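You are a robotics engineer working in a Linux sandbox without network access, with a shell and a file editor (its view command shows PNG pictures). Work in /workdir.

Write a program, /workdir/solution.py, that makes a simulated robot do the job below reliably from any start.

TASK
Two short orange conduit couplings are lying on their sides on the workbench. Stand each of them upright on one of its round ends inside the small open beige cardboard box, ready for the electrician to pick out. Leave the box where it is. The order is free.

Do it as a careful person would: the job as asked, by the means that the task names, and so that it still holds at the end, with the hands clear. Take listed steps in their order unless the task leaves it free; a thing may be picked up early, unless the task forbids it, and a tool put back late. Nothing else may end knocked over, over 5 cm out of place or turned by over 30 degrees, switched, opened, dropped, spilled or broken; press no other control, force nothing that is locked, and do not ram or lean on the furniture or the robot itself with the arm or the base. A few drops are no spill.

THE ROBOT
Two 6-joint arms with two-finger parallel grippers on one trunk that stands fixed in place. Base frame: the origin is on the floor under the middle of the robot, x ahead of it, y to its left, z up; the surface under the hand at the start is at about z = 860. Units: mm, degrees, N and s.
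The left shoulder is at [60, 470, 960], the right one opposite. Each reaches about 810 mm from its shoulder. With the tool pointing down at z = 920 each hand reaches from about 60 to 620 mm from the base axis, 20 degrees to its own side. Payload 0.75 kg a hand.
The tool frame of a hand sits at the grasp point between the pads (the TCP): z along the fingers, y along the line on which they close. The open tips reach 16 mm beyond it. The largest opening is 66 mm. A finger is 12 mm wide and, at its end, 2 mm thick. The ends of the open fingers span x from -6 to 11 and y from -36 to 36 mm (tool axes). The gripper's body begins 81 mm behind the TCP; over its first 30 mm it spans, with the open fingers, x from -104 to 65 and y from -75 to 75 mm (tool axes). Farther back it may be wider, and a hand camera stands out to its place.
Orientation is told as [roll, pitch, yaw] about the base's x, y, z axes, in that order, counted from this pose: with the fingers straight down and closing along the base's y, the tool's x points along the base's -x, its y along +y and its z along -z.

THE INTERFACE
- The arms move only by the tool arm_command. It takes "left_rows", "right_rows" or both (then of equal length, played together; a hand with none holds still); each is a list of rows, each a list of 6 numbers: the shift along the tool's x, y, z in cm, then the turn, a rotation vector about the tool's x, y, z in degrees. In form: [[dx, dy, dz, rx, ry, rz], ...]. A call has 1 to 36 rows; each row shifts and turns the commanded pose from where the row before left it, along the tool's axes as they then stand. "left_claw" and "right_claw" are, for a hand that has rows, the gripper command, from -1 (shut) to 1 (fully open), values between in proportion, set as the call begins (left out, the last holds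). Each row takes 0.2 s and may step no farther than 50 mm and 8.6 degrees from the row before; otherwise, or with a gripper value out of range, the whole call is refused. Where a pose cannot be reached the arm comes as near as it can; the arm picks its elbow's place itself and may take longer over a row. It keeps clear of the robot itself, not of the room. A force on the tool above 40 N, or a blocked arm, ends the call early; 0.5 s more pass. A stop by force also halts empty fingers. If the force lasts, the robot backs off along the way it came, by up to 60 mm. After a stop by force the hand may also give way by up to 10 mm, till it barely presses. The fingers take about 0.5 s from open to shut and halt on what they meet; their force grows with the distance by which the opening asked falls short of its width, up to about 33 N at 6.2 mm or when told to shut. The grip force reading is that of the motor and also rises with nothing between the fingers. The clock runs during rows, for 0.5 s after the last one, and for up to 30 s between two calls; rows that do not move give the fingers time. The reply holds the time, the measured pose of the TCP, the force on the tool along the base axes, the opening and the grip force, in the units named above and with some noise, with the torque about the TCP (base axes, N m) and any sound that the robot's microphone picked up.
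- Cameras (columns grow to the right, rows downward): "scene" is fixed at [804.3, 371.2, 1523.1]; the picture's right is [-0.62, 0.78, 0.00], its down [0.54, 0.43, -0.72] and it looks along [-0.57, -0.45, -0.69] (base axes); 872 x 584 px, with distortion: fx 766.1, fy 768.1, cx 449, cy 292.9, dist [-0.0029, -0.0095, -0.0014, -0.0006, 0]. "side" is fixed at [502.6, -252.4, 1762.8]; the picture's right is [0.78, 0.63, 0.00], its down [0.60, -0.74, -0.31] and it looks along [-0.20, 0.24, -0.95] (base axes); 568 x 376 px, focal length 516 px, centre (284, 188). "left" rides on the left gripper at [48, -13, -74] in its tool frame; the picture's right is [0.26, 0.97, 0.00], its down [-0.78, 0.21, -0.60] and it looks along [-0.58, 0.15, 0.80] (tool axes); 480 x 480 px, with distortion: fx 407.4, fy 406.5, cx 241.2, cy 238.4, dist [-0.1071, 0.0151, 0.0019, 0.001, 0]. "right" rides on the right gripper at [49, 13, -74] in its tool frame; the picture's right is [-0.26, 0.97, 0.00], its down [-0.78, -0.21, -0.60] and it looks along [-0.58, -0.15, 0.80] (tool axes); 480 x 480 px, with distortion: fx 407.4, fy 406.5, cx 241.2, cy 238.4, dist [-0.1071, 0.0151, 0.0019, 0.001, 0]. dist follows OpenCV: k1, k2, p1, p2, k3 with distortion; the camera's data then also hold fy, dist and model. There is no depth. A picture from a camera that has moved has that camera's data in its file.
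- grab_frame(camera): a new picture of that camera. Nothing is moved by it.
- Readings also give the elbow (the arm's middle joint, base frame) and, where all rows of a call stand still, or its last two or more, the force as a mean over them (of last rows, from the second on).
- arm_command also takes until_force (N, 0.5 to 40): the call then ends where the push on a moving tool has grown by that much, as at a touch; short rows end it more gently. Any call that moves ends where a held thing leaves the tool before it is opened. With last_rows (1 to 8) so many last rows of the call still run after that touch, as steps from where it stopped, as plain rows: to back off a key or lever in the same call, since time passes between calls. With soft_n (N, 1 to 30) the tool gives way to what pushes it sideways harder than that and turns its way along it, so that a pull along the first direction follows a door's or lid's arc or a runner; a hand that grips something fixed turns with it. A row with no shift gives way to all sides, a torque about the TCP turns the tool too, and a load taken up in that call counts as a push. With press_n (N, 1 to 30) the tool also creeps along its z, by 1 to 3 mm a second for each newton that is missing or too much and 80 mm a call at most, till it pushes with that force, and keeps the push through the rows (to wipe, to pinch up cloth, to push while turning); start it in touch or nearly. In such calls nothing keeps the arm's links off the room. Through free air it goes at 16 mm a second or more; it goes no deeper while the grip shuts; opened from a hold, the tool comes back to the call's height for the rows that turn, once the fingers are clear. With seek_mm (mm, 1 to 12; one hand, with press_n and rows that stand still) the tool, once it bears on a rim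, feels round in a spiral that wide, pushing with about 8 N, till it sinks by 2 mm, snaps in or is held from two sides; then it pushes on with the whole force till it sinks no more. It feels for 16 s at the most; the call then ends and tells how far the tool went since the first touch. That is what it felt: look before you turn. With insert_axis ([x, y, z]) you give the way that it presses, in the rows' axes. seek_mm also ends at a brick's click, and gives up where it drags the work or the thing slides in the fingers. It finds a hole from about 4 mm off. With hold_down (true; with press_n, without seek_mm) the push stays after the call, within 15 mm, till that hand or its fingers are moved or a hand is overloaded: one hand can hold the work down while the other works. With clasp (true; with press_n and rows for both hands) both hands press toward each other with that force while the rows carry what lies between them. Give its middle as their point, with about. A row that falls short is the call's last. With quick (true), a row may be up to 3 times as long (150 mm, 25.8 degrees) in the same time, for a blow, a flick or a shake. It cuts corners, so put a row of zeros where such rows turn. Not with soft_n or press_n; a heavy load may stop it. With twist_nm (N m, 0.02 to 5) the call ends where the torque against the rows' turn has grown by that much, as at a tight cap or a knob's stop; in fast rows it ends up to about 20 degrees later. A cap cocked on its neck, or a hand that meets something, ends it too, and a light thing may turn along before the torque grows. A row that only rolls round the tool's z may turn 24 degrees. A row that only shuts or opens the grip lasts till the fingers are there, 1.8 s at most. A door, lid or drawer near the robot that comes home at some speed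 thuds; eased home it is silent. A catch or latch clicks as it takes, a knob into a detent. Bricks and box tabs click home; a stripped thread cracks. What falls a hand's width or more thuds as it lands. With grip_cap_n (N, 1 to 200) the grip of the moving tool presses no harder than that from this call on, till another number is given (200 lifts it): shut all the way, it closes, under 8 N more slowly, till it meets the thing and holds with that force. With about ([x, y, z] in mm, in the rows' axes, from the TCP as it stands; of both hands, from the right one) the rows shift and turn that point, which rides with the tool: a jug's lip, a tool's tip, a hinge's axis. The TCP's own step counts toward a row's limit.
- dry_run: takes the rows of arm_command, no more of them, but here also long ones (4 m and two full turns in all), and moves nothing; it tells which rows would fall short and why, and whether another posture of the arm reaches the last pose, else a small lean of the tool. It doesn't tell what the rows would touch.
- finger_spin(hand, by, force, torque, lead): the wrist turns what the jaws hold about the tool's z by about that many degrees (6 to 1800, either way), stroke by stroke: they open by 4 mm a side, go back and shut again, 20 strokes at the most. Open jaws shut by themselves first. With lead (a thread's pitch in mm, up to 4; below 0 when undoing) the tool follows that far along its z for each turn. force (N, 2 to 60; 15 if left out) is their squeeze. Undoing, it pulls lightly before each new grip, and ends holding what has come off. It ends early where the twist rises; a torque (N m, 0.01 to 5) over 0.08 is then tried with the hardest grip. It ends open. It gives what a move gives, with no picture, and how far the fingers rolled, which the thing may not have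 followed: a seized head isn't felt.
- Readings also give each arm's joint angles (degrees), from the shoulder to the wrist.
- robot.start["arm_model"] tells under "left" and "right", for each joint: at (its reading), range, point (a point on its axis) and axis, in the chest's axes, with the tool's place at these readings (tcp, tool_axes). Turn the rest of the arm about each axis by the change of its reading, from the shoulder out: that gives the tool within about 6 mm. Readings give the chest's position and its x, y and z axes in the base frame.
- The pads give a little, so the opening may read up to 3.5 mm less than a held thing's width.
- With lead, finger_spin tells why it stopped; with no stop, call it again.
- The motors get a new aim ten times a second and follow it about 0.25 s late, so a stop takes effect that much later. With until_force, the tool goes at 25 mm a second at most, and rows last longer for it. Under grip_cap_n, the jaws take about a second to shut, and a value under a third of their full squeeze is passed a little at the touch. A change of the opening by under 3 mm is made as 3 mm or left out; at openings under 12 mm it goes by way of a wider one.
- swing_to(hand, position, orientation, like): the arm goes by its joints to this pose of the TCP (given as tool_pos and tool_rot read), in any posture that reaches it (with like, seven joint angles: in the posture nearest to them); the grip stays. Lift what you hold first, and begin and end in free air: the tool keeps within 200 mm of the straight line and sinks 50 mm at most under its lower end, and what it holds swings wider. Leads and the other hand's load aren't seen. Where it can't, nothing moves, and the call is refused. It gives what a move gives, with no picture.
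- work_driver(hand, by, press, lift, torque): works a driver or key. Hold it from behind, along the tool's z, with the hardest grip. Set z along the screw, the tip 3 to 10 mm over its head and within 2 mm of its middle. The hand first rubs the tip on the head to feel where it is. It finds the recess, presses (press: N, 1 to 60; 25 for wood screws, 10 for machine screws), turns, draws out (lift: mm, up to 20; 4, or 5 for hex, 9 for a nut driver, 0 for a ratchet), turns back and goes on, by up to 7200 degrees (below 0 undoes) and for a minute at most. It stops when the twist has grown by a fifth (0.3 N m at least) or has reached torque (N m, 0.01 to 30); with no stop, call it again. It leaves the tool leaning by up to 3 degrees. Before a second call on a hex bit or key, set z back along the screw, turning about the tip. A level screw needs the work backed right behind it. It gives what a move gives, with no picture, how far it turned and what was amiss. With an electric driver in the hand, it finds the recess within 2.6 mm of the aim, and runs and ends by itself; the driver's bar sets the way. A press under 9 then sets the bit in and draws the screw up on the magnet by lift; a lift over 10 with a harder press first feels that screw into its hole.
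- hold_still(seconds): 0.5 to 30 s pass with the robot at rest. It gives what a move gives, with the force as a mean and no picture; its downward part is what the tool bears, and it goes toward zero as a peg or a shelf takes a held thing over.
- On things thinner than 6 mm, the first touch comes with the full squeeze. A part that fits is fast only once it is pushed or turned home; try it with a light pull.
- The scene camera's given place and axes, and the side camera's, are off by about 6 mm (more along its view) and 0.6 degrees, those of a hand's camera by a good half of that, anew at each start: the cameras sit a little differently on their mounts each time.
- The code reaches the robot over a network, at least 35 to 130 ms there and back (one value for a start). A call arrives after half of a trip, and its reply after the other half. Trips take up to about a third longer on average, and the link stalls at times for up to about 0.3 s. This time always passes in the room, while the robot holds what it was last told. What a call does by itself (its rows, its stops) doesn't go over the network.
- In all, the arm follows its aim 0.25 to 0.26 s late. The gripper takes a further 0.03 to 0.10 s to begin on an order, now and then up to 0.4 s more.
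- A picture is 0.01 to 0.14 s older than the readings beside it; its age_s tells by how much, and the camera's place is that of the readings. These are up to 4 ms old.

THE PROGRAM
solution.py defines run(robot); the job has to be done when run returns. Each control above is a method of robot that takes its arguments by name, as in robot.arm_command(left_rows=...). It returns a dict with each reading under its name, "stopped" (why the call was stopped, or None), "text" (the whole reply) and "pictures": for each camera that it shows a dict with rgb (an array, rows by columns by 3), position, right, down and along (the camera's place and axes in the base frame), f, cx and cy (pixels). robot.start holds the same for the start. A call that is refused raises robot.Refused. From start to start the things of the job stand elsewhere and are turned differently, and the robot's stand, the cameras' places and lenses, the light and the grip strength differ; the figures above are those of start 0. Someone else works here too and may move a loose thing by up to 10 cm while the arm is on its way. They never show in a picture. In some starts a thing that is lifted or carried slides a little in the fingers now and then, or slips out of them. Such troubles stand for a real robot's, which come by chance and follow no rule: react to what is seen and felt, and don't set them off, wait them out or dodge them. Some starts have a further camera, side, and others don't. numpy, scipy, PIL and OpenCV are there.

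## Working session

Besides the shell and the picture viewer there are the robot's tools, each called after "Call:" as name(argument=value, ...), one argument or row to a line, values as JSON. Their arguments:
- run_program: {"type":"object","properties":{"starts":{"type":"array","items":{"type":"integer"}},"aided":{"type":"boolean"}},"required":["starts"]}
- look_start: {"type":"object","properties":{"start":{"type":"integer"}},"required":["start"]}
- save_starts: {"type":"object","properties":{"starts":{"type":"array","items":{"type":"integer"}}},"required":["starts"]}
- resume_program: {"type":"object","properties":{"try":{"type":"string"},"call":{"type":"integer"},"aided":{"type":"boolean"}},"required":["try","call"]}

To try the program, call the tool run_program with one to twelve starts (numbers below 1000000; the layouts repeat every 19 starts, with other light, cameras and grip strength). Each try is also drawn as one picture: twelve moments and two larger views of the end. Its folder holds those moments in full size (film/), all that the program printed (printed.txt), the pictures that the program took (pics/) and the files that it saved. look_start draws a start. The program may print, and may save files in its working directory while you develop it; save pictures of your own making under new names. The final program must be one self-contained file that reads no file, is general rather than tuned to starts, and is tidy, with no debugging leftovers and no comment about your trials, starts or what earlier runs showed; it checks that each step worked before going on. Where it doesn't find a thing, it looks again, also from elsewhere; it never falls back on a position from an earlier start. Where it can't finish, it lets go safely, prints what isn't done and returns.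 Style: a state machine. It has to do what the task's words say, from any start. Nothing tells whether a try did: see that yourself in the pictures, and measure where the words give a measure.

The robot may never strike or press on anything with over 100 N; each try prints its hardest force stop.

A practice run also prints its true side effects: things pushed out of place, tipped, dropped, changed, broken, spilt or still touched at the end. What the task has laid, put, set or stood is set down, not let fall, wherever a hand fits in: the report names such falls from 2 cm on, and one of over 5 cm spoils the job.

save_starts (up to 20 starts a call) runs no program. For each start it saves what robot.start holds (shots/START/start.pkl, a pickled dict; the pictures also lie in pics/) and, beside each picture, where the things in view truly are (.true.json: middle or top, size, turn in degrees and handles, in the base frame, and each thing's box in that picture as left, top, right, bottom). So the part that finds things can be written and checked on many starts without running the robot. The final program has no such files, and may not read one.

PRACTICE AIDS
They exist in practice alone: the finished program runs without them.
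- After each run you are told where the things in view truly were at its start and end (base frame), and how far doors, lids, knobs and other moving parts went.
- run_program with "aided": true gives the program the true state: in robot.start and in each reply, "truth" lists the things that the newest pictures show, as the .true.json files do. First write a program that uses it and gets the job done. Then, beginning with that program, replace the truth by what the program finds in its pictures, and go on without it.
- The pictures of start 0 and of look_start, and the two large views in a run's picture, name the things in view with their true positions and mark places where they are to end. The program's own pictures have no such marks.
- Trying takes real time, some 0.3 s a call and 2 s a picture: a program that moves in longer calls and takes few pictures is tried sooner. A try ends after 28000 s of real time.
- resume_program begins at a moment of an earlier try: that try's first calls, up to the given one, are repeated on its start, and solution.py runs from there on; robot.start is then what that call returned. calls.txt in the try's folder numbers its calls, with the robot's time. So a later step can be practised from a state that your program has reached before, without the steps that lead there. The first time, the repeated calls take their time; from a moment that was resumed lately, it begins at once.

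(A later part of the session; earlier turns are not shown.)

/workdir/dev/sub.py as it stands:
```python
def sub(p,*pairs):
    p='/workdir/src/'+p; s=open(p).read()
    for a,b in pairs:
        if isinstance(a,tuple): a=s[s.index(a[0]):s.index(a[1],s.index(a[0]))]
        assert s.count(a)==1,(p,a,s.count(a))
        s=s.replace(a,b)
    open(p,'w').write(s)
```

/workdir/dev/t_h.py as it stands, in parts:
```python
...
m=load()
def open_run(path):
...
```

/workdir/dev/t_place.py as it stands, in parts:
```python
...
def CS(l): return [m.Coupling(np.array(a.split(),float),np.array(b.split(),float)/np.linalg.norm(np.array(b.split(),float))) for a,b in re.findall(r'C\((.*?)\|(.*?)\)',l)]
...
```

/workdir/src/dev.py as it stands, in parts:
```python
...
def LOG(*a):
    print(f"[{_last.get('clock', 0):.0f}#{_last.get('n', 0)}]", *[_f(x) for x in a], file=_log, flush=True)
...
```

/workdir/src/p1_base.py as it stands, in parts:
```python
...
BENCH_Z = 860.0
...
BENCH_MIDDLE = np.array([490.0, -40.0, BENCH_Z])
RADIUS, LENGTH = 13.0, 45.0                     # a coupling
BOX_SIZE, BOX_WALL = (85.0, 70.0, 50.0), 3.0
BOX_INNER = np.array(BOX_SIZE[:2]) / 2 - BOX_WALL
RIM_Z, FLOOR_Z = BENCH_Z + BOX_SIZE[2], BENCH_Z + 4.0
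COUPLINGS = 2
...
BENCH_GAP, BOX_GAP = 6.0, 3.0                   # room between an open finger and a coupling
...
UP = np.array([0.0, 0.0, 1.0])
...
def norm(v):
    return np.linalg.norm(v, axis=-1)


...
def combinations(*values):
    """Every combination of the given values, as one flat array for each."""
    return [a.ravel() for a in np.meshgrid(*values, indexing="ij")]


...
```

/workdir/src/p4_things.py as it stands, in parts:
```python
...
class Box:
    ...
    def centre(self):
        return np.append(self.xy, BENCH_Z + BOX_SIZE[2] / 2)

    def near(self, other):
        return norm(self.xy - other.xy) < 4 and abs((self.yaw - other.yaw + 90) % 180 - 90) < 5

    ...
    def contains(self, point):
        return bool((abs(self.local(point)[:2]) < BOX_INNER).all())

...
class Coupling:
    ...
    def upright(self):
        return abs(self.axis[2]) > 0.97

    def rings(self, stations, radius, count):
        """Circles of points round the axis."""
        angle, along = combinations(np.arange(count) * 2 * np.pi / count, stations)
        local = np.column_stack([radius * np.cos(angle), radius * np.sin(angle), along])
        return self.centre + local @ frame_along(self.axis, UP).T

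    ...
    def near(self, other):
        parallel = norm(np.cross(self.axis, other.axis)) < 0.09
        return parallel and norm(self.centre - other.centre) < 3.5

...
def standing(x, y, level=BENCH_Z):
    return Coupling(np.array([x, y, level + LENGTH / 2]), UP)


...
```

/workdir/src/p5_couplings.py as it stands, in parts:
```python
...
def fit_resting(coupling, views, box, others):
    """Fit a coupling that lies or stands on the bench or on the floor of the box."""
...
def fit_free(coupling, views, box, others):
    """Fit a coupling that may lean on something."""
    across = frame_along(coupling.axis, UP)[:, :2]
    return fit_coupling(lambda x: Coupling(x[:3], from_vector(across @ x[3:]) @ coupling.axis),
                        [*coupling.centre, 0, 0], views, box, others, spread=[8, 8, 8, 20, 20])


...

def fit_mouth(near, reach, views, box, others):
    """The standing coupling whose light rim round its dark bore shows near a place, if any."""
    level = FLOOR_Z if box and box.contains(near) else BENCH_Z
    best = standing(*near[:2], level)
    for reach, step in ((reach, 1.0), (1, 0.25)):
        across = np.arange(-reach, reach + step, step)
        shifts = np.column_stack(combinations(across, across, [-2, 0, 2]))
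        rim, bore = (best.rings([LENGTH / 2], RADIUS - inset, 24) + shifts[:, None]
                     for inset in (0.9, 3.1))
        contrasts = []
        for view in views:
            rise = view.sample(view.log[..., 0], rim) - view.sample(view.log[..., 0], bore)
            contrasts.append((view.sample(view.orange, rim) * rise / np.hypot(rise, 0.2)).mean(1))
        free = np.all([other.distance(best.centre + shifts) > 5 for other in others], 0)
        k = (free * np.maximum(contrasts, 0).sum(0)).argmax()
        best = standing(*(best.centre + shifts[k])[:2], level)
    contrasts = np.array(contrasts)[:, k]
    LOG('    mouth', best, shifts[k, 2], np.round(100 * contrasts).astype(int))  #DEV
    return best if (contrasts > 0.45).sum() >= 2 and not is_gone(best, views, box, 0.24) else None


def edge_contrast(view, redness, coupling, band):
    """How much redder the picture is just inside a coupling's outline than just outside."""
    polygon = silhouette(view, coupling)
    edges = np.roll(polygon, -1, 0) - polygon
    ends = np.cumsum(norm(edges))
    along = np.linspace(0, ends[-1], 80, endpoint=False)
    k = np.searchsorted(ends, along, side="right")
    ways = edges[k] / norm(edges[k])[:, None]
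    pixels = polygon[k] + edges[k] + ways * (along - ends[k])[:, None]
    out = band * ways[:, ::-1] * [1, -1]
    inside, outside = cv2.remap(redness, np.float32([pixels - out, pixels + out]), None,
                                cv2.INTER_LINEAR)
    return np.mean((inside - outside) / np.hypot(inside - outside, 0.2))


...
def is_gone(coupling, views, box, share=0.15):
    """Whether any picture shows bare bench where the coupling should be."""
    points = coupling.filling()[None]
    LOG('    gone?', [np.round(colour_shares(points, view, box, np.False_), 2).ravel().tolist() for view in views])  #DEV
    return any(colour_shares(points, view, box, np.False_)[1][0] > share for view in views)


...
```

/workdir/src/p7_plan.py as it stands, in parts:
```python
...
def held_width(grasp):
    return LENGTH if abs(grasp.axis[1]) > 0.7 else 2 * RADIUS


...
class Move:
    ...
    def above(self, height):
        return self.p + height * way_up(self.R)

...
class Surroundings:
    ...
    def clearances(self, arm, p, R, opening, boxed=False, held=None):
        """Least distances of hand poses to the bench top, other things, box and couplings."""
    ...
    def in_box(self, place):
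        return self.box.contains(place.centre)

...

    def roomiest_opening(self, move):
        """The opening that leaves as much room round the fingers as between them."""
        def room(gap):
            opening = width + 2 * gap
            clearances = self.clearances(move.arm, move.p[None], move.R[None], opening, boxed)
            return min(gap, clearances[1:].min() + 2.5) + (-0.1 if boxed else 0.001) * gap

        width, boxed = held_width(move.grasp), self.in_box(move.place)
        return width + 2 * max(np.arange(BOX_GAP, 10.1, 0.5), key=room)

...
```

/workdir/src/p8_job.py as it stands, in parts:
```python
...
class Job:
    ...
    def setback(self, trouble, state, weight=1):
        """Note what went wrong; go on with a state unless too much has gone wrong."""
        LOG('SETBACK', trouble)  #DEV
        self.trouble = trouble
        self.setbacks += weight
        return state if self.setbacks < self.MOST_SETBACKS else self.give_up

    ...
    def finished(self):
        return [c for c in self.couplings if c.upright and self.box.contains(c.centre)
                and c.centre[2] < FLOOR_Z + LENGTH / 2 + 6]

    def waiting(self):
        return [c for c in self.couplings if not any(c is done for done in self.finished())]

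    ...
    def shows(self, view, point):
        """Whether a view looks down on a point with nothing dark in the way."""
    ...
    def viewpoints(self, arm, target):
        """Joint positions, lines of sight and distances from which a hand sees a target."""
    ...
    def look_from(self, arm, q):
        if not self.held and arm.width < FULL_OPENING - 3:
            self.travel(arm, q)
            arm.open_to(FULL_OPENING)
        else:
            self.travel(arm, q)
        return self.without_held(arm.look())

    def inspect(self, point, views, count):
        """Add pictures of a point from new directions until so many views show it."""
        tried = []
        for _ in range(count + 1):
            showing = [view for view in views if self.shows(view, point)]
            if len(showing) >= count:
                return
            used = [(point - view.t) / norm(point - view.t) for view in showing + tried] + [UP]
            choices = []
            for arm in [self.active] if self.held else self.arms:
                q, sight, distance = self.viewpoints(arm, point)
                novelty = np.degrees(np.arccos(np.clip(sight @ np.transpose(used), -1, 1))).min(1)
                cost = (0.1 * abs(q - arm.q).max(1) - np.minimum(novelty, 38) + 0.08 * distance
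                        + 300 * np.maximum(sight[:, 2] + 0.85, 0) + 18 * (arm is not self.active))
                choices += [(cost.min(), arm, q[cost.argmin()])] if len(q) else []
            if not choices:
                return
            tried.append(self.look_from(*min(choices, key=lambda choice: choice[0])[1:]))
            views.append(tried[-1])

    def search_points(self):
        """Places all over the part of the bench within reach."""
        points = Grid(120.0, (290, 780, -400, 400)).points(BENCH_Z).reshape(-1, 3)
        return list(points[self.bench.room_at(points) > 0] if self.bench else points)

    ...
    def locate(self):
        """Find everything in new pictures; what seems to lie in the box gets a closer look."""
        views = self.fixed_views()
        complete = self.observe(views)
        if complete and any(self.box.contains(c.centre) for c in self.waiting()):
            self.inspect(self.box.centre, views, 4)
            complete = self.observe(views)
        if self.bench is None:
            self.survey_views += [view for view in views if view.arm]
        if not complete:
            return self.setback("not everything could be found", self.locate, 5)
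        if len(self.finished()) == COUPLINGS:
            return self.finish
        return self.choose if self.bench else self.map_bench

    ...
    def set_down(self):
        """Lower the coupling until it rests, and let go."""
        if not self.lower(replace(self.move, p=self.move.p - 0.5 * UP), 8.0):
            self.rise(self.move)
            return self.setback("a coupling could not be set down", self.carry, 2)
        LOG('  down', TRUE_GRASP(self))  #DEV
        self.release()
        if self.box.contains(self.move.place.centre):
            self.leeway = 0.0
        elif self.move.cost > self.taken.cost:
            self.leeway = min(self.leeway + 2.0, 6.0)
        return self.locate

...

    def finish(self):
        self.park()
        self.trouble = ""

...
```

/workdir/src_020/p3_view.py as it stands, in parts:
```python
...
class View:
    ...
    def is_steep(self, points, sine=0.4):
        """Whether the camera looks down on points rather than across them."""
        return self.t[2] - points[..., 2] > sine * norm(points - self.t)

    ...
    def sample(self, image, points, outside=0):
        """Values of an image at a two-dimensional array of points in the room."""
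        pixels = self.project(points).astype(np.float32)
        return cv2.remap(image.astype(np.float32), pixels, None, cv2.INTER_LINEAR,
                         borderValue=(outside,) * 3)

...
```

View /workdir/pics/m2.png

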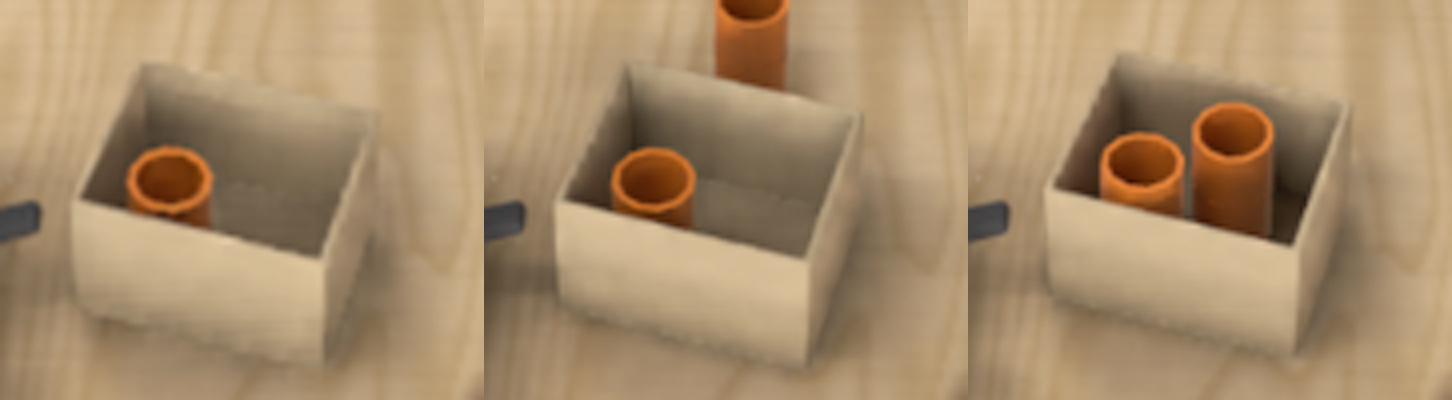

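```bash
cd /workdir && for d in runs/018_* runs/023_*; do echo "$(basename $d) $(grep '  place.*box' $d/log.txt | sed 's/.*place //; s/ q .*//; s/  */ /g' | tr '\n' '|') $(grep '  observe' $d/log.txt | sed -n '1p;$p' | grep -o 'B([^)]*)' | tr '\n' ' ')"; done; cat dev/t_re.py
```

```text
018_start2014 left 46 box[-15. -15.] tilt 46 op 32 cl [30 24 1 99] c 3.3|left 33 box[ 7. 15.] tilt 33 op 44 cl [31 56 -2 10] c 2.3| B(501.4 -8.7 73.8) B(496.0 -3.8 70.3) 
018_start2110 left 28 box[ -8. -15.] tilt 28 op 39 cl [30 80 4 99] c 1.0|left 10 box[ 7. 15.] tilt 10 op 38 cl [34 99 3 7] c 0.7| B(438.8 16.7 60.0) B(439.1 16.8 59.8) 
018_start2206 left 46 box[-15. 15.] tilt 46 op 34 cl [28 49 0 99] c 2.2|left 33 box[-15. 7.] tilt 33 op 35 cl [33 72 2 99] c 1.2|left 21 box[22. -0.] tilt 21 op 35 cl [31 91 2 18] c 1.1|left 20 box[22. -0.] tilt 20 op 34 cl [30 92 1 17] c 1.0| B(535.0 55.9 163.7) B(534.7 56.0 163.9) 
018_start2321 left 46 box[-15. -15.] tilt 46 op 32 cl [29 49 0 99] c 2.0|left 34 box[15. 0.] tilt 34 op 32 cl [30 71 0 10] c 1.2| B(507.6 26.8 98.8) B(506.5 26.3 97.9) 
018_start2417 left 18 box[-22. -0.] tilt 18 op 35 cl [31 94 2 99] c 0.6|left 13 box[15. -0.] tilt 13 op 36 cl [33 99 3 22] c 0.1| B(348.5 48.1 117.6) B(348.2 48.0 117.2) 
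018_start3223 left 8 box[-22. 0.] tilt 8 op 36 cl [30 99 2 99] c 0.4|left -37 box[15. -0.] tilt 37 op 32 cl [33 60 0 15] c 1.2| B(430.6 198.0 115.6) B(430.6 198.0 115.5) 
018_start3319 left 1 box[23. 0.] tilt 1 op 38 cl [33 99 3 99] c 0.4|left 5 box[-15. 0.] tilt 5 op 36 cl [32 99 3 21] c 0.1|left -1 box[-15. 0.] tilt 1 op 36 cl [31 99 3 22] c 0.0| B(367.2 132.3 89.6) B(367.7 131.9 88.9) 
018_start3415 right 12 box[-22. -0.] tilt 12 op 36 cl [33 99 3 99] c 0.7|right 20 box[15. 0.] tilt 20 op 34 cl [31 91 2 12] c 0.5| B(427.7 -20.2 12.1) B(427.6 -20.5 12.1) 
018_start3530 left -2 box[-15. 0.] tilt 2 op 36 cl [30 99 2 99] c 0.4|left 13 box[15. 0.] tilt 13 op 36 cl [32 99 2 13] c 0.3| B(385.3 157.7 108.1) B(385.1 157.4 107.5) 
018_start3626 left -37 box[-15. -15.] tilt 37 op 33 cl [30 59 1 87] c 1.2|left -1 box[23. 0.] tilt 1 op 36 cl [30 99 2 10] c 0.4|left -4 box[23. 0.] tilt 4 op 36 cl [30 99 2 8] c 0.4| B(434.1 86.7 129.4) B(436.3 83.7 128.7) 
018_start3722 left -35 box[ -8. -15.] tilt 35 op 34 cl [31 63 2 99] c 1.2|left 10 box[22. 0.] tilt 10 op 36 cl [29 99 2 10] c 0.7| B(442.0 109.5 68.9) B(443.3 108.1 69.2) 
018_start3818 left 47 box[-15. 15.] tilt 47 op 32 cl [29 48 0 83] c 1.9|left 34 box[15. 0.] tilt 34 op 34 cl [32 74 1 10] c 0.6| B(502.3 33.7 177.0) B(504.6 31.7 177.4) 
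023_start6000 left -35 box[14. -7.] tilt 35 op 34 cl [32 64 1 99] c 0.9|left 8 box[-21. 0.] tilt 8 op 36 cl [30 99 2 14] c 0.3| B(384.2 156.9 107.9) B(384.5 157.2 107.7) 
023_start6001 left 10 box[-14. 0.] tilt 10 op 36 cl [32 99 3 99] c 0.2|left 9 box[21. -0.] tilt 9 op 36 cl [32 99 2 19] c 0.2| B(432.4 86.2 129.5) B(433.0 86.0 129.2) 
023_start6002 left -32 box[14. -7.] tilt 32 op 33 cl [32 73 1 99] c 0.8|left 15 box[-22. 0.] tilt 15 op 36 cl [32 99 2 12] c 0.3| B(442.0 109.4 69.1) B(443.4 109.7 69.4) 
023_start6003 left -38 box[-7. 14.] tilt 38 op 35 cl [32 58 2 84] c 1.7|left 23 box[22. -0.] tilt 23 op 34 cl [31 88 2 7] c 1.1| B(501.9 33.9 176.9) B(501.5 34.0 177.0) 
023_start6004 left 47 box[-14. -14.] tilt 47 op 32 cl [29 24 0 99] c 2.9|left 34 box[ 7. 14.] tilt 34 op 32 cl [29 56 -3 8] c 2.5| B(501.1 -8.1 73.8) B(496.4 -6.4 73.9) 
023_start6005 right -40 box[ 14. -14.] tilt 40 op 32 cl [31 50 -1 99] c 2.1|left 23 box[-7. 14.] tilt 23 op 32 cl [30 87 0 9] c 1.2| B(438.4 16.1 59.5) B(442.9 14.1 57.7) 
023_start6006 left -36 box[-22. -0.] tilt 36 op 32 cl [32 61 0 99] c 1.6|left 27 box[14. 0.] tilt 27 op 33 cl [29 81 1 21] c 0.8| B(535.4 56.5 164.1) B(534.7 55.6 163.4) 
023_start6007 left -36 box[-22. -7.] tilt 36 op 32 cl [33 62 1 99] c 1.4|left 34 box[14. 0.] tilt 34 op 34 cl [33 74 1 17] c 0.5| B(509.2 27.0 99.1) B(509.8 25.1 99.9) 
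023_start6008 left 18 box[-22. -0.] tilt 18 op 34 cl [30 94 2 99] c 0.5|left 14 box[14. -0.] tilt 14 op 36 cl [32 99 2 22] c 0.1| B(347.3 48.8 118.0) B(347.6 49.1 117.5) 
023_start6009 left -35 box[-14. -14.] tilt 35 op 33 cl [32 65 1 92] c 0.9|left 13 box[ 7. 14.] tilt 13 op 36 cl [33 99 3 10] c 0.2| B(374.8 37.0 20.0) B(374.8 36.9 20.1) 
023_start6010 left -35 box[-14. 14.] tilt 35 op 33 cl [32 64 1 99] c 0.9|left 9 box[ 7. -14.] tilt 9 op 37 cl [32 99 3 6] c 0.2| B(326.3 37.6 154.2) B(327.1 36.7 155.0) 
023_start6011 left -36 box[ 14. -14.] tilt 36 op 33 cl [32 63 1 99] c 0.8|left 1 box[-14. 0.] tilt 1 op 38 cl [34 99 3 7] c 0.1| B(499.4 197.0 7.9) B(499.4 197.3 7.6) 
# replay the observe steps and list those whose result differs from the logged one
import sys,re,time; sys.path.insert(0,'/workdir/dev')
from t_place import *
f=lambda c:'C(%.1f %.1f %.1f|%.2f %.2f %.2f)' % (*c.centre, *c.axis)
tot=0; T=[]
for path in sys.argv[1:]:
    arms,view,meta,w=open_run(path); last=None
    for l in open(path+'/log.txt'):
        if '  observe' not in l: continue
        n=int(re.search(r'#(\d+)',l).group(1)); k=int(l.split()[2])
        b=re.search(r'B\((.*?)\)',l)
        if not b: continue
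        b=list(map(float,b.group(1).split())); old=m.Box(np.array(b[:2]),b[2]); cs=CS(l)
        views=[view(x['n']) for x in [x for x in meta if x['n']<=n][-k:]]
        if len(cs)<2 or k>8: last=old; continue
        t=time.time(); box=m.find_box(views,last or old); new=m.find_couplings(views,box); T.append(time.time()-t); last=old; tot+=1
        same=len(new)==len(cs) and all(any(np.linalg.norm(a.centre-c.centre)<1.5 and np.linalg.norm(np.cross(a.axis,c.axis))<.06 for c in cs) for a in new)
        if not same or np.linalg.norm(box.xy-old.xy)>1.5:
            print(path[5:],n,k,'box',old.xy,box.xy.round(1),round(box.evidence,2),'\n   old',*map(f,cs),'\n   new',*map(f,new),flush=True)
print(tot,'time',np.mean(T),np.max(T))
```

```bash
cd /workdir && cat > dev/t_lean.py <<'E'
import sys,re; sys.path.insert(0,'/workdir/dev')
from t_place import *
m.LOG=lambda *a:None
def finals(path):
    arms,view,meta,w=open_run(path)
    for l in open(path+'/log.txt'):
        if '  observe' not in l: continue
        n=int(re.search(r'#(\d+)',l).group(1)); k=int(l.split()[2]); b=re.search(r'B\((.*?)\)',l)
        if not b or k>8: continue
        b=list(map(float,b.group(1).split())); box=m.Box(np.array(b[:2]),b[2]); cs=CS(l)
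        ins=[c for c in cs if c.upright and box.contains(c.centre)]
        if len(ins)==2: yield n,[view(x['n']) for x in [x for x in meta if x['n']<=n][-k:]],box,cs,ins
if __name__=='__main__':
  for path in sys.argv[1:]:
    for n,views,box,cs,ins in finals(path):
        out=[]
        for c in ins:
            others=[o for o in cs if o is not c]
            f,mis=m.fit_free(c,views,box,others); r,mis0=m.fit_resting(c,views,box,others)
            out.append('lean %4.1f dz %4.1f mis %.2f/%.2f'%(np.degrees(np.arccos(min(1,abs(f.axis[2])))),f.centre[2]-886.5,mis,mis0))
        print(path[5:],n,len(views),' | '.join(out),flush=True)
E
python3 dev/t_lean.py runs/023_* runs/018_*
```

```text
023_start6000 136 4 lean  0.4 dz  2.2 mis 0.36/0.53 | lean  1.3 dz  4.2 mis 0.31/0.75
023_start6001 163 2 lean  6.9 dz  4.7 mis 0.29/0.58 | lean  1.3 dz  7.6 mis 0.26/0.62
023_start6002 141 2 lean  4.0 dz  5.2 mis 0.12/0.68 | lean  0.6 dz  3.8 mis 0.57/0.76
023_start6003 129 2 lean  2.2 dz  8.1 mis 0.17/0.54 | lean  2.7 dz  2.4 mis 0.20/0.37
023_start6004 131 2 lean 20.5 dz  6.8 mis 0.30/0.77 | lean  3.2 dz 14.5 mis 0.69/1.39
023_start6005 123 2 lean  1.7 dz  3.8 mis 0.43/0.67 | lean  1.9 dz  8.4 mis 0.17/0.51
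023_start6006 168 2 lean  2.9 dz  1.8 mis 0.19/0.43 | lean  1.8 dz  5.2 mis 0.37/0.71
023_start6007 123 2 lean  2.7 dz  6.0 mis 0.26/0.69 | lean  4.3 dz  7.7 mis 0.33/0.77
023_start6008 159 2 lean  0.8 dz  2.7 mis 0.60/0.85 | lean 37.2 dz 10.5 mis 0.30/0.93
023_start6009 151 2 lean  1.3 dz  4.1 mis 0.26/0.74 | lean  6.2 dz  2.3 mis 0.21/0.48
023_start6010 211 3 lean  0.8 dz  3.2 mis 0.27/0.48 | lean  4.9 dz  4.6 mis 0.37/0.77
023_start6011 139 3 lean  0.9 dz 11.3 mis 0.54/0.93 | lean  1.1 dz  2.1 mis 0.29/0.62
018_start2014 135 2 lean  1.0 dz  8.8 mis 0.29/1.03 | lean 11.3 dz 11.0 mis 0.26/0.99
018_start2014 141 2 lean  2.0 dz  3.5 mis 0.47/0.58 | lean  3.2 dz  6.3 mis 0.49/0.85
018_start2110 161 2 lean  1.2 dz  6.5 mis 0.25/0.90 | lean  4.7 dz 11.6 mis 0.25/0.71
018_start2206 259 2 lean  2.6 dz  5.0 mis 0.25/0.55 | lean  2.8 dz  3.9 mis 0.22/0.31
018_start2321 131 2 lean  3.1 dz  2.9 mis 0.35/0.62 | lean  3.1 dz  3.8 mis 0.30/0.60
018_start2417 161 2 lean  8.6 dz 10.2 mis 0.49/1.04 | lean  1.8 dz  5.5 mis 0.48/0.69
018_start3223 157 3 lean  0.2 dz  3.3 mis 0.41/0.73 | lean  3.0 dz  5.0 mis 0.33/0.84
018_start3319 172 2 lean  4.4 dz  4.6 mis 0.82/1.19 | lean  6.3 dz  1.3 mis 0.37/0.65
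018_start3415 175 3 lean  0.3 dz  3.2 mis 0.27/0.56 | lean  2.2 dz  2.8 mis 0.41/0.62
018_start3530 159 4 lean  0.6 dz  2.1 mis 0.31/0.55 | lean  1.9 dz  5.3 mis 0.23/0.59
018_start3626 141 2 lean  2.1 dz  2.6 mis 0.23/0.57 | lean  8.9 dz  8.2 mis 0.22/0.55
018_start3722 153 2 lean  1.8 dz 11.6 mis 0.18/0.87 | lean  0.4 dz 11.5 mis 0.29/1.10
018_start3818 157 2 lean  6.5 dz  8.7 mis 0.22/0.81 | lean  0.8 dz  7.6 mis 0.35/0.44
```

```bash
cd /workdir && cat > dev/t_lean2.py <<'E'
import sys,re; sys.path.insert(0,'/workdir/dev')
from t_lean import *
def foot(c,views,ch):
    across=np.arange(-10,10.1,.5); shifts=np.column_stack(m.combinations(across,across,[0]))
    floor,wall=(c.rings([-22.5],11+d,24)+shifts[:,None] for d in (-1.3,1.3))
    tot=0;cnt=0
    for v in views:
        top=c.centre+22.5*m.UP
        through=v.t+(wall-v.t)*((top[2]-v.t[2])/(wall-v.t)[...,2:])
        vis=m.norm(through-top)<10.3
        im=v.log[...,0] if ch==0 else v.log[...,0]-v.log[...,1]
        rise=v.sample(im,wall)-v.sample(im,floor)
        tot=tot+(vis*rise/np.hypot(rise,.2)).sum(1); cnt=cnt+vis.sum(1)
    sc=tot/np.maximum(cnt,10); k=sc.argmax(); k0=len(shifts)//2
    return shifts[k],sc[k],sc[k0],cnt[k0]
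for path in sys.argv[1:]:
    for n,views,box,cs,ins in finals(path):
        out=[]
        for c in ins:
            ang=min(np.degrees(np.arccos((v.t-c.centre)[2]/m.norm(v.t-c.centre))) for v in views)
            s,sc,sc0,cnt=foot(c,views,0)
            out.append('ang %2.0f lean %4.1f sc %.2f/%5.2f n %2d'%(ang,np.degrees(m.norm(s)/45),sc,sc0,cnt))
        print(path[5:],n,len(views),' | '.join(out),flush=True)
E
python3 dev/t_lean2.py runs/023_* runs/018_*
```

```text
023_start6000 136 4 ang 16 lean  9.4 sc 0.92/ 0.49 n  9 | ang 13 lean  1.9 sc 0.95/ 0.79 n  8
023_start6001 163 2 ang 23 lean 15.5 sc 0.80/ 0.09 n  5 | ang 30 lean 17.1 sc 0.29/ 0.00 n  0
023_start6002 141 2 ang 32 lean 16.3 sc 0.02/ 0.00 n  0 | ang 38 lean 16.3 sc 0.00/ 0.00 n  0
023_start6003 129 2 ang 10 lean  0.9 sc 0.98/ 0.89 n  9 | ang 15 lean  8.7 sc 0.94/ 0.78 n  8
023_start6004 131 2 ang  3 lean  0.0 sc 0.99/ 0.99 n 13 | ang 10 lean  6.0 sc 0.99/-0.07 n  9
023_start6005 123 2 ang  9 lean  0.6 sc 0.99/ 0.99 n 11 | ang 16 lean  8.9 sc 0.90/ 0.78 n  8
023_start6006 168 2 ang  7 lean  0.9 sc 0.99/ 0.99 n 11 | ang 12 lean  0.9 sc 0.98/ 0.88 n  9
023_start6007 123 2 ang 10 lean  0.6 sc 0.98/ 0.78 n 10 | ang 19 lean  6.6 sc 0.76/ 0.29 n  9
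023_start6008 159 2 ang 21 lean 12.2 sc 0.79/ 0.19 n  6 | ang 31 lean 17.6 sc 0.34/ 0.00 n  0
023_start6009 151 2 ang 32 lean 17.6 sc 0.30/ 0.00 n  0 | ang 27 lean 16.7 sc 0.61/ 0.00 n  0
023_start6010 211 3 ang 24 lean 17.1 sc 0.73/-0.59 n  6 | ang 21 lean 13.3 sc 0.81/ 0.47 n  5
023_start6011 139 3 ang 20 lean 14.0 sc 0.72/ 0.58 n  6 | ang 21 lean 16.3 sc 0.78/ 0.24 n  8
018_start2014 135 2 ang  9 lean  3.2 sc 0.99/ 0.44 n  9 | ang  3 lean  0.6 sc 0.99/ 0.99 n 13
018_start2014 141 2 ang 10 lean  0.6 sc 0.99/ 0.89 n  9 | ang 19 lean 12.1 sc 0.82/ 0.58 n  6
018_start2110 161 2 ang 17 lean  7.0 sc 0.86/ 0.78 n  8 | ang 10 lean  0.0 sc 0.98/ 0.98 n 10
018_start2206 259 2 ang 19 lean 15.0 sc 0.55/ 0.31 n  6 | ang 19 lean  0.6 sc 0.87/ 0.77 n  9
018_start2321 131 2 ang 11 lean  0.6 sc 0.98/ 0.98 n 10 | ang 20 lean 15.9 sc 0.73/ 0.58 n  6
018_start2417 161 2 ang 31 lean 18.0 sc 0.39/ 0.00 n  0 | ang 21 lean 11.5 sc 0.82/ 0.49 n  5
018_start3223 157 3 ang 15 lean  0.6 sc 0.89/ 0.79 n  8 | ang 19 lean  1.8 sc 0.97/ 0.80 n 12
018_start3319 172 2 ang 41 lean 18.0 sc 0.00/ 0.00 n  0 | ang 32 lean 18.0 sc 0.00/ 0.00 n  0
018_start3415 175 3 ang 20 lean  9.7 sc 0.84/ 0.57 n  6 | ang 18 lean  9.0 sc 0.83/ 0.68 n  7
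018_start3530 159 4 ang 19 lean  2.3 sc 0.96/ 0.68 n 11 | ang 18 lean 10.4 sc 0.90/ 0.48 n  9
018_start3626 141 2 ang 33 lean 17.6 sc 0.05/ 0.00 n  0 | ang 24 lean 13.4 sc 0.69/-0.14 n  3
018_start3722 153 2 ang  4 lean  0.9 sc 0.98/ 0.98 n 13 | ang  9 lean  0.6 sc 0.98/ 0.98 n 10
018_start3818 157 2 ang  2 lean  0.9 sc 0.99/ 0.99 n 15 | ang 12 lean  0.9 sc 0.98/ 0.89 n  9
```

```bash
cd /workdir && grep -B12 -A8 "STOP" runs/023_start6009/log.txt | cut -c1-420; echo; grep -B22 -A22 "SETBACK" runs/023_start6010/log.txt | grep -v "mouth\|seen\|gone" | cut -c1-170; echo; grep -B8 -A3 "SETBACK" runs/023_start6002/log.txt | cut -c1-170
```

```text
[162#80]   held 25.4 C(-5.5 0.0 21.2|0.57 -0.00 -0.82) C(-5.8 0.0 21.5|0.56 0.00 -0.83) C(366.0 17.9 951.3|-0.00 0.02 1.00) 
[162#81]     box (B(375.5 36.8 19.4) 0.58)
[162#81]     gone? [[0.0, 0.0], [1.0, 0.0]]
[162#81] STATE set_down 
[162#81]    settle [-0.3 -0.5  1.1] [-0.9 -0.2 -0.2]
[163#82]    settle [0.8 1.3 0.6] [ 0.  -0.1  0.1]
[164#83]    settle [ 0.7  0.7 -1.2] [ 0.2 -0.1  0.2]
[166#84]    settle [0.7 0.2 0.4] [ 0.3 -0.2  0.2]
[167#85]    low [ 1.1 -1.9  4.9]
[168#86]    low [ 1.1 -1.8  4.8]
[169#87]    low [ 1.  -1.8  4.8]
[169#87]   down 
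[170#88] STOP left None ["left hand out of reach, approached as far as the arm can: row 1 (row 1: the arm can't take that pose from this posture; short by 0.0 mm and 3.0 degrees)"] [ 47.9  25.1  90.6  33.7  39.9 115.8] 33.3
[173#90] STATE locate 
[181#96]     box (B(375.0 36.7 20.6) 0.8)
[181#96]     mouth C(368.0 17.2 886.5|0.00 0.00 1.00) 0.0 [90  0 98]
[181#96]     gone? [[0.5099999904632568, 0.029999999329447746], [0.0, 0.0], [0.8600000143051147, 0.0]]
[181#96]     mouth C(388.7 30.7 886.5|0.00 0.00 1.00) 2.0 [22  0 22]
[181#96]     seen [100 100   0] [0 0 0]
[181#96]     mouth C(487.7 142.4 882.5|0.00 0.00 1.00) 2.0 [16 -5  0]
[181#96]   fit C(493.9 154.7 873.0|0.25 0.97 0.00) 0.23 C(494.0 154.7 873.3|0.25 0.97 0.01) 0.22

[151#75] STATE locate 
[162#83]     box (B(326.7 36.1 154.2) 0.72)
[162#83]   fit C(674.7 88.0 873.0|0.35 0.94 0.00) 0.37 C(674.2 88.1 874.2|0.35 0.93 -0.01) 0.28
[162#83]   observe 4 B(326.7 36.1 154.2) C(333.7 17.8 886.5|0.00 0.00 1.00) C(674.7 88.0 873.0|0.35 0.94 0.00) 2
[162#83] STATE choose 
[162#83]   pick 0.0 left END lie[675.  88.] tilt 50 op 65 cl [ 4 18 99 99] c 4.1 q [ 36.  55.  49. -26.  29.  30.]
[162#83] STATE reach 
[171#86]     box (B(326.7 37.1 154.8) 0.92)
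[173#87] STATE take 
[173#87]    settle [-0.6 -1.6 -3.1] [-0.1  0.5 -0.1]
[174#88]    settle [ 2.  -1.6 10. ] [-0.5  0.2 -0.3]
[174#89]    settle [ 1.6 -0.6 -0.2] [-0.7  0.2  0. ]
[175#90]    settle [ 2.1 -0.5  3.4] [-1.1 -0.3  0.2]
[176#91]    settle [ 1.  -1.6  4.2] [-1.4 -0.7 -0.2]
[177#92]    settled [ 1.8 -2.   6.2]
[178#93] SETBACK a coupling could not be gripped
[178#93] STATE locate 
[191#100]     box (B(326.1 36.4 153.3) 0.81)
[191#100]   fit C(674.7 87.9 873.0|0.35 0.94 0.00) 0.41 C(674.2 88.7 874.8|0.35 0.94 0.00) 0.32
[191#100]   observe 4 B(326.1 36.4 153.3) C(333.9 18.4 886.5|0.00 0.00 1.00) C(674.7 87.9 873.0|0.35 0.94 0.00) 2
[191#100] STATE choose 
[191#100]   pick 0.0 left END lie[675.  88.] tilt 50 op 65 cl [ 4 18 99 99] c 5.6 q [ 36.  55.  49. -26.  29.  30.]
[191#100] STATE reach 
[199#103]     box (B(326.7 37.1 154.9) 0.92)
[201#104] STATE take 
[201#104]    settle [ 1.4 -0.7  1.2] [-0.2 -0.1 -0. ]
[202#105]    settle [ 0.4 -0.1  0.5] [-0.5 -0.1  0. ]
[203#106]    settle [ 0.5 -0.7  3.2] [ 0.1 -0.3 -0. ]
[204#107]    settle [ 0.1 -0.4  0.8] [ 0.1 -0.2 -0. ]
[205#108]    settle [-0.  -0.3  0.2] [-0.   0.1  0.1]
[206#109]    low [-0.1  0.3 -0. ]

[193#105]     seen [40 96 95] [2 0 0]
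[193#105]     mouth C(539.7 183.7 882.5|0.00 0.00 1.00) 0.0 [20 95 98]
[193#105]     gone? [[0.4000000059604645, 0.019999999552965164], [0.9599999785423279, 0.0], [0.949999988079071, 0.0]]
[193#105]   observe 3 B(443.1 109.9 68.8) C(451.4 121.9 886.5|0.00 0.00 1.00) C(539.7 183.7 882.5|0.00 0.00 1.00) 2
[193#105] STATE choose 
[193#105]   pick 0.0 left 12 stand[540. 184.] tilt 12 op 46 cl [29 99 31 49] c 1.2 q [ 31.  36.  66.  -0.  64. -14.]
[193#105] STATE reach 
[200#108]     box (B(443.5 108.7 70.0) 0.27) (B(457.6 60.9 54.6) 0.6)
[200#108] SETBACK things were moved
[200#108] STATE locate 
[210#115]     box (B(443.2 109.7 69.5) 0.85)
[210#115]     mouth C(451.2 121.2 886.5|0.00 0.00 1.00) 0.0 [ 2 97 97 97]
```

```bash
cd /workdir && cp -r src src_023 && python3 - <<'E'
import sys; sys.path.insert(0,'dev'); from sub import sub
sub('p1_base.py',('''RADIUS, LENGTH = 13.0, 45.0                     # a coupling
''','''RADIUS, BORE, LENGTH = 13.0, 11.0, 45.0         # a coupling: outer and inner radius, length
'''))
sub('p4_things.py',('''        return abs(self.axis[2]) > 0.97
''','''        return abs(self.axis[2]) > np.cos(np.radians(4.5))
'''))
sub('p5_couplings.py',
(('''def fit_mouth(near''','''def edge_contrast('''),'''def bore_edge(coupling, end, shifts):
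    """Rings of points just outside and just inside the edge of the bore at one end, shifted."""
    return [coupling.rings([end * LENGTH / 2], BORE + out, 24) + shifts[:, None]
            for out in (1.1, -1.1)]


def brighter(view, points, others):
    """How clearly the red at some points outshines that at others, from -1 to 1."""
    rise = view.sample(view.log[..., 0], points) - view.sample(view.log[..., 0], others)
    return rise / np.hypot(rise, 0.2)


def fit_mouth(near, reach, views, box, others):
    """The standing coupling whose light rim round its dark bore shows near a place, if any."""
    level = FLOOR_Z if box and box.contains(near) else BENCH_Z
    best = standing(*near[:2], level)
    for reach, step in ((reach, 1.0), (1, 0.25)):
        across = np.arange(-reach, reach + step, step)
        shifts = np.column_stack(combinations(across, across, [-2, 0, 2]))
        rim, bore = bore_edge(best, 1, shifts)
        contrasts = [(view.sample(view.orange, rim) * brighter(view, rim, bore)).mean(1)
                     for view in views]
        free = np.all([other.distance(best.centre + shifts) > 5 for other in others], 0)
        k = (free * np.maximum(contrasts, 0).sum(0)).argmax()
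        best = standing(*(best.centre + shifts[k])[:2], level)
    contrasts = np.array(contrasts)[:, k]
    LOG('    mouth', best, shifts[k, 2], np.round(100 * contrasts).astype(int))  #DEV
    return best if (contrasts > 0.45).sum() >= 2 and not is_gone(best, views, box, 0.24) else None


def fit_lean(coupling, view):
    """A standing coupling with its true axis, if both ends of its bore show in a view."""
    across = np.arange(-14, 14.1, 0.5)
    shifts = np.column_stack(combinations(across, across, [0]))
    rim, bore = bore_edge(coupling, 1, shifts)
    mouth = (view.sample(view.orange, rim) * brighter(view, rim, bore)).mean(1)
    top = coupling.centre + shifts[mouth.argmax()] + LENGTH / 2 * UP
    wall, floor = bore_edge(coupling, -1, shifts)
    sights = wall - view.t
    visible = norm(view.t + sights * (top - view.t)[2] / sights[..., 2:] - top) < BORE - 0.7
    foot = (visible * brighter(view, wall, floor)).sum(1) / np.maximum(visible.sum(1), 8)
    axis = top - (coupling.centre + shifts[foot.argmax()] - LENGTH / 2 * UP)
    LOG('  lean', np.degrees(np.arccos(axis[2] / norm(axis))), 'sight', np.degrees(np.arccos((view.t - top)[2] / norm(view.t - top))), mouth.max(), foot.max())  #DEV
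    if min(mouth.max(), foot.max()) < 0.85 or not view.is_steep(top, 0.97):
        return coupling
    return Coupling(top - axis / 2, axis / norm(axis))


'''))
sub('p7_plan.py',
('''    def roomiest_opening(self, move):
''','''    def eased(self, move):
        """The move, ending up to 5 mm short where the opening fingers would shove the box."""
        if not self.in_box(move.place):
            return move
        p, R = move.above(np.arange(6.0)[:, None]), np.tile(move.R, (6, 1, 1))
        room = self.clearances(move.arm, p, R, held_width(move.grasp) + 2 * BOX_GAP, True)[2]
        return replace(move, p=p[np.minimum(room, 1.5).argmax()])

    def roomiest_opening(self, move):
'''))
sub('p8_job.py',
('''        if len(self.finished()) == COUPLINGS:
            return self.finish
''','''        if len(self.finished()) == COUPLINGS:
            return self.verify
'''),
('''        """Lower the coupling until it rests, and let go."""
''','''        """Lower the coupling to its place, and let go."""
        before = self.move.p  #DEV
        self.move = self.planner.around.eased(self.move)
        LOG('  eased', self.move.p[2] - before[2])  #DEV
'''),
('''    def finish(self):
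''','''    def verify(self):
        """Look straight down the bores: a coupling that has jammed askew is stood up anew."""
        between = np.mean([coupling.centre for coupling in self.couplings], 0)
        view = self.best_view(between, lambda sight: 400 * norm(sight[:, :2]))
        if view:
            self.couplings = [fit_lean(coupling, view) for coupling in self.couplings]
        if self.waiting():
            return self.setback("a coupling stands askew", self.choose, 4)
        return self.finish

    def finish(self):
'''),
(('''    def inspect(self, point, views, count):''','''    def search_points('''),'''    def best_view(self, point, drawback):
        """A picture of a point from close by, along a line of sight with little drawback."""
        choices = []
        for arm in [self.active] if self.held else self.arms:
            q, sight, distance = self.viewpoints(arm, point)
            cost = (drawback(sight) + 0.08 * distance + 0.1 * abs(q - arm.q).max(1)
                    + 18 * (arm is not self.active))
            choices += [(cost.min(), arm, q[cost.argmin()])] if len(q) else []
        return self.look_from(*min(choices, key=lambda choice: choice[0])[1:]) if choices else None

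    def inspect(self, point, views, count):
        """Add pictures of a point from new directions until so many views show it."""
        def drawback(sight):
            novelty = np.degrees(np.arccos(np.clip(sight @ np.transpose(used), -1, 1))).min(1)
            return 300 * np.maximum(sight[:, 2] + 0.85, 0) - np.minimum(novelty, 38)

        tried = []
        for _ in range(count + 1):
            showing = [view for view in views if self.shows(view, point)]
            used = [(point - view.t) / norm(point - view.t) for view in showing + tried] + [UP]
            view = len(showing) < count and self.best_view(point, drawback)
            if not view:
                return
            tried.append(view)
            views.append(view)

'''))
E
cat dev/sub.py; ./build.sh; sed -n '/def best_view/,/def observe/p' src/p8_job.py; sed -n '/^def fit_lean/,/^def fit_held/p' src/p5_couplings.py | tail -22
cat > dev/t_lean3.py <<'E'
import sys,re; sys.path.insert(0,'/workdir/dev')
from t_lean import *
for path in sys.argv[1:]:
    for n,views,box,cs,ins in finals(path):
        out=[]
        for c in ins:
            v=max(views,key=lambda v:(v.t-c.centre)[2]/m.norm(v.t-c.centre)); L=[]
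            m.LOG=lambda *a:L.append(a)
            r=m.fit_lean(c,v); out.append('lean %4.1f sight %2.0f %.2f %.2f %s'%(L[0][1],*L[0][3:],'-' if r is c else r.upright))
        print(path[5:],n,' | '.join(out),flush=True)
E
python3 dev/t_lean3.py runs/023_* runs/018_* runs/022_* runs/021_* | grep "True\|False"
```

```text
def sub(p,*pairs):
    p='/workdir/src/'+p; s=open(p).read()
    for a,b in pairs:
        if isinstance(a,tuple): a=s[s.index(a[0]):s.index(a[1],s.index(a[0]))]
        assert s.count(a)==1,(p,a,s.count(a))
        s=s.replace(a,b)
    open(p,'w').write(s)
    def best_view(self, point, drawback):
        """A picture of a point from close by, along a line of sight with little drawback."""
        choices = []
        for arm in [self.active] if self.held else self.arms:
            q, sight, distance = self.viewpoints(arm, point)
            cost = (drawback(sight) + 0.08 * distance + 0.1 * abs(q - arm.q).max(1)
                    + 18 * (arm is not self.active))
            choices += [(cost.min(), arm, q[cost.argmin()])] if len(q) else []
        return self.look_from(*min(choices, key=lambda choice: choice[0])[1:]) if choices else None

    def inspect(self, point, views, count):
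        """Add pictures of a point from new directions until so many views show it."""
        def drawback(sight):
            novelty = np.degrees(np.arccos(np.clip(sight @ np.transpose(used), -1, 1))).min(1)
            return 300 * np.maximum(sight[:, 2] + 0.85, 0) - np.minimum(novelty, 38)

        tried = []
        for _ in range(count + 1):
            showing = [view for view in views if self.shows(view, point)]
            used = [(point - view.t) / norm(point - view.t) for view in showing + tried] + [UP]
            view = len(showing) < count and self.best_view(point, drawback)
            if not view:
                return
            tried.append(view)
            views.append(view)

    def search_points(self):
        """Places all over the part of the bench within reach."""
        points = Grid(120.0, (290, 780, -400, 400)).points(BENCH_Z).reshape(-1, 3)
        return list(points[self.bench.room_at(points) > 0] if self.bench else points)

    def observe(self, views):
    LOG('  lean', np.degrees(np.arccos(axis[2] / norm(axis))), 'sight', np.degrees(np.arccos((view.t - top)[2] / norm(view.t - top))), mouth.max(), foot.max())  #DEV
    if min(mouth.max(), foot.max()) < 0.85 or not view.is_steep(top, 0.97):
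        return coupling
    return Coupling(top - axis / 2, axis / norm(axis))


def edge_contrast(view, redness, coupling, band):
    """How much redder the picture is just inside a coupling's outline than just outside."""
    polygon = silhouette(view, coupling)
    edges = np.roll(polygon, -1, 0) - polygon
    ends = np.cumsum(norm(edges))
    along = np.linspace(0, ends[-1], 80, endpoint=False)
    k = np.searchsorted(ends, along, side="right")
    ways = edges[k] / norm(edges[k])[:, None]
    pixels = polygon[k] + edges[k] + ways * (along - ends[k])[:, None]
    out = band * ways[:, ::-1] * [1, -1]
    inside, outside = cv2.remap(redness, np.float32([pixels - out, pixels + out]), None,
                                cv2.INTER_LINEAR)
    return np.mean((inside - outside) / np.hypot(inside - outside, 0.2))


def fit_held(grasp, view):
023_start6003 129 lean  0.0 sight 11 0.97 0.98 True | lean  0.6 sight 17 0.97 0.98 -
023_start6004 131 lean  0.6 sight  3 0.98 0.99 True | lean  3.4 sight 12 0.98 0.99 True
023_start6005 123 lean  0.6 sight 10 0.98 0.98 True | lean  0.6 sight 18 0.98 0.98 -
023_start6006 168 lean  0.0 sight  7 0.98 0.99 True | lean  0.0 sight 13 0.98 0.98 True
023_start6007 123 lean  0.6 sight 12 0.98 0.98 True | lean  7.0 sight 22 0.98 0.88 -
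018_start2014 135 lean  3.7 sight 10 0.97 0.99 True | lean  0.6 sight  4 0.98 0.98 True
018_start2014 141 lean  0.0 sight 11 0.98 0.99 True | lean  1.8 sight 21 0.98 0.92 -
018_start2110 161 lean  0.9 sight 19 0.97 0.98 - | lean  0.6 sight 11 0.98 0.98 True
018_start2321 131 lean  0.6 sight 12 0.98 0.98 True | lean  6.4 sight 23 0.98 0.82 -
018_start3722 153 lean  0.0 sight  4 0.98 0.98 True | lean  0.0 sight 10 0.97 0.98 True
018_start3818 157 lean  0.6 sight  2 0.98 0.99 True | lean  0.6 sight 13 0.98 0.98 True
022_start5022 157 lean  0.9 sight  8 0.99 0.98 True | lean  0.9 sight 11 0.98 0.98 True
022_start5043 237 lean  0.9 sight  2 0.98 0.98 True | lean  0.9 sight 11 0.98 0.98 True
021_start4118 191 lean  0.6 sight 11 0.98 0.98 True | lean  0.0 sight  6 0.98 0.98 True
021_start913 251 lean  1.3 sight 20 0.97 0.97 - | lean  0.0 sight 12 0.98 0.98 True
```

```bash
cd /workdir && sed -n '116,132p' runs/023_start6004/calls.txt && cat > solution.py <<'E'
def run(robot):
    def show(r):
        for t in r.get('truth') or []:
            if 'coupling' in t['name'] or 'open box' in t['name']:
                print({k: v for k, v in t.items() if k in ('name', 'centre', 'yaw', 'tilt', 'size', 'top')})
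        print()
    show(robot.start)
    for _ in range(3):
        show(robot.grab_frame(camera='scene'))
        robot.hold_still(seconds=3)
    robot.grab_frame(camera='left')
E
```

```text
116 226.0 s arm_command
117 226.1 s grab_frame
118 226.4 s grab_frame
119 227.6 s arm_command
120 228.6 s arm_command
121 230.0 s arm_command
122 231.4 s arm_command
123 232.5 s arm_command
124 233.5 s arm_command
125 234.5 s arm_command
126 236.8 s arm_command
127 239.0 s arm_command
128 239.1 s grab_frame
129 243.0 s arm_command
130 244.4 s arm_command
131 244.5 s grab_frame
132 251.6 s arm_command
```

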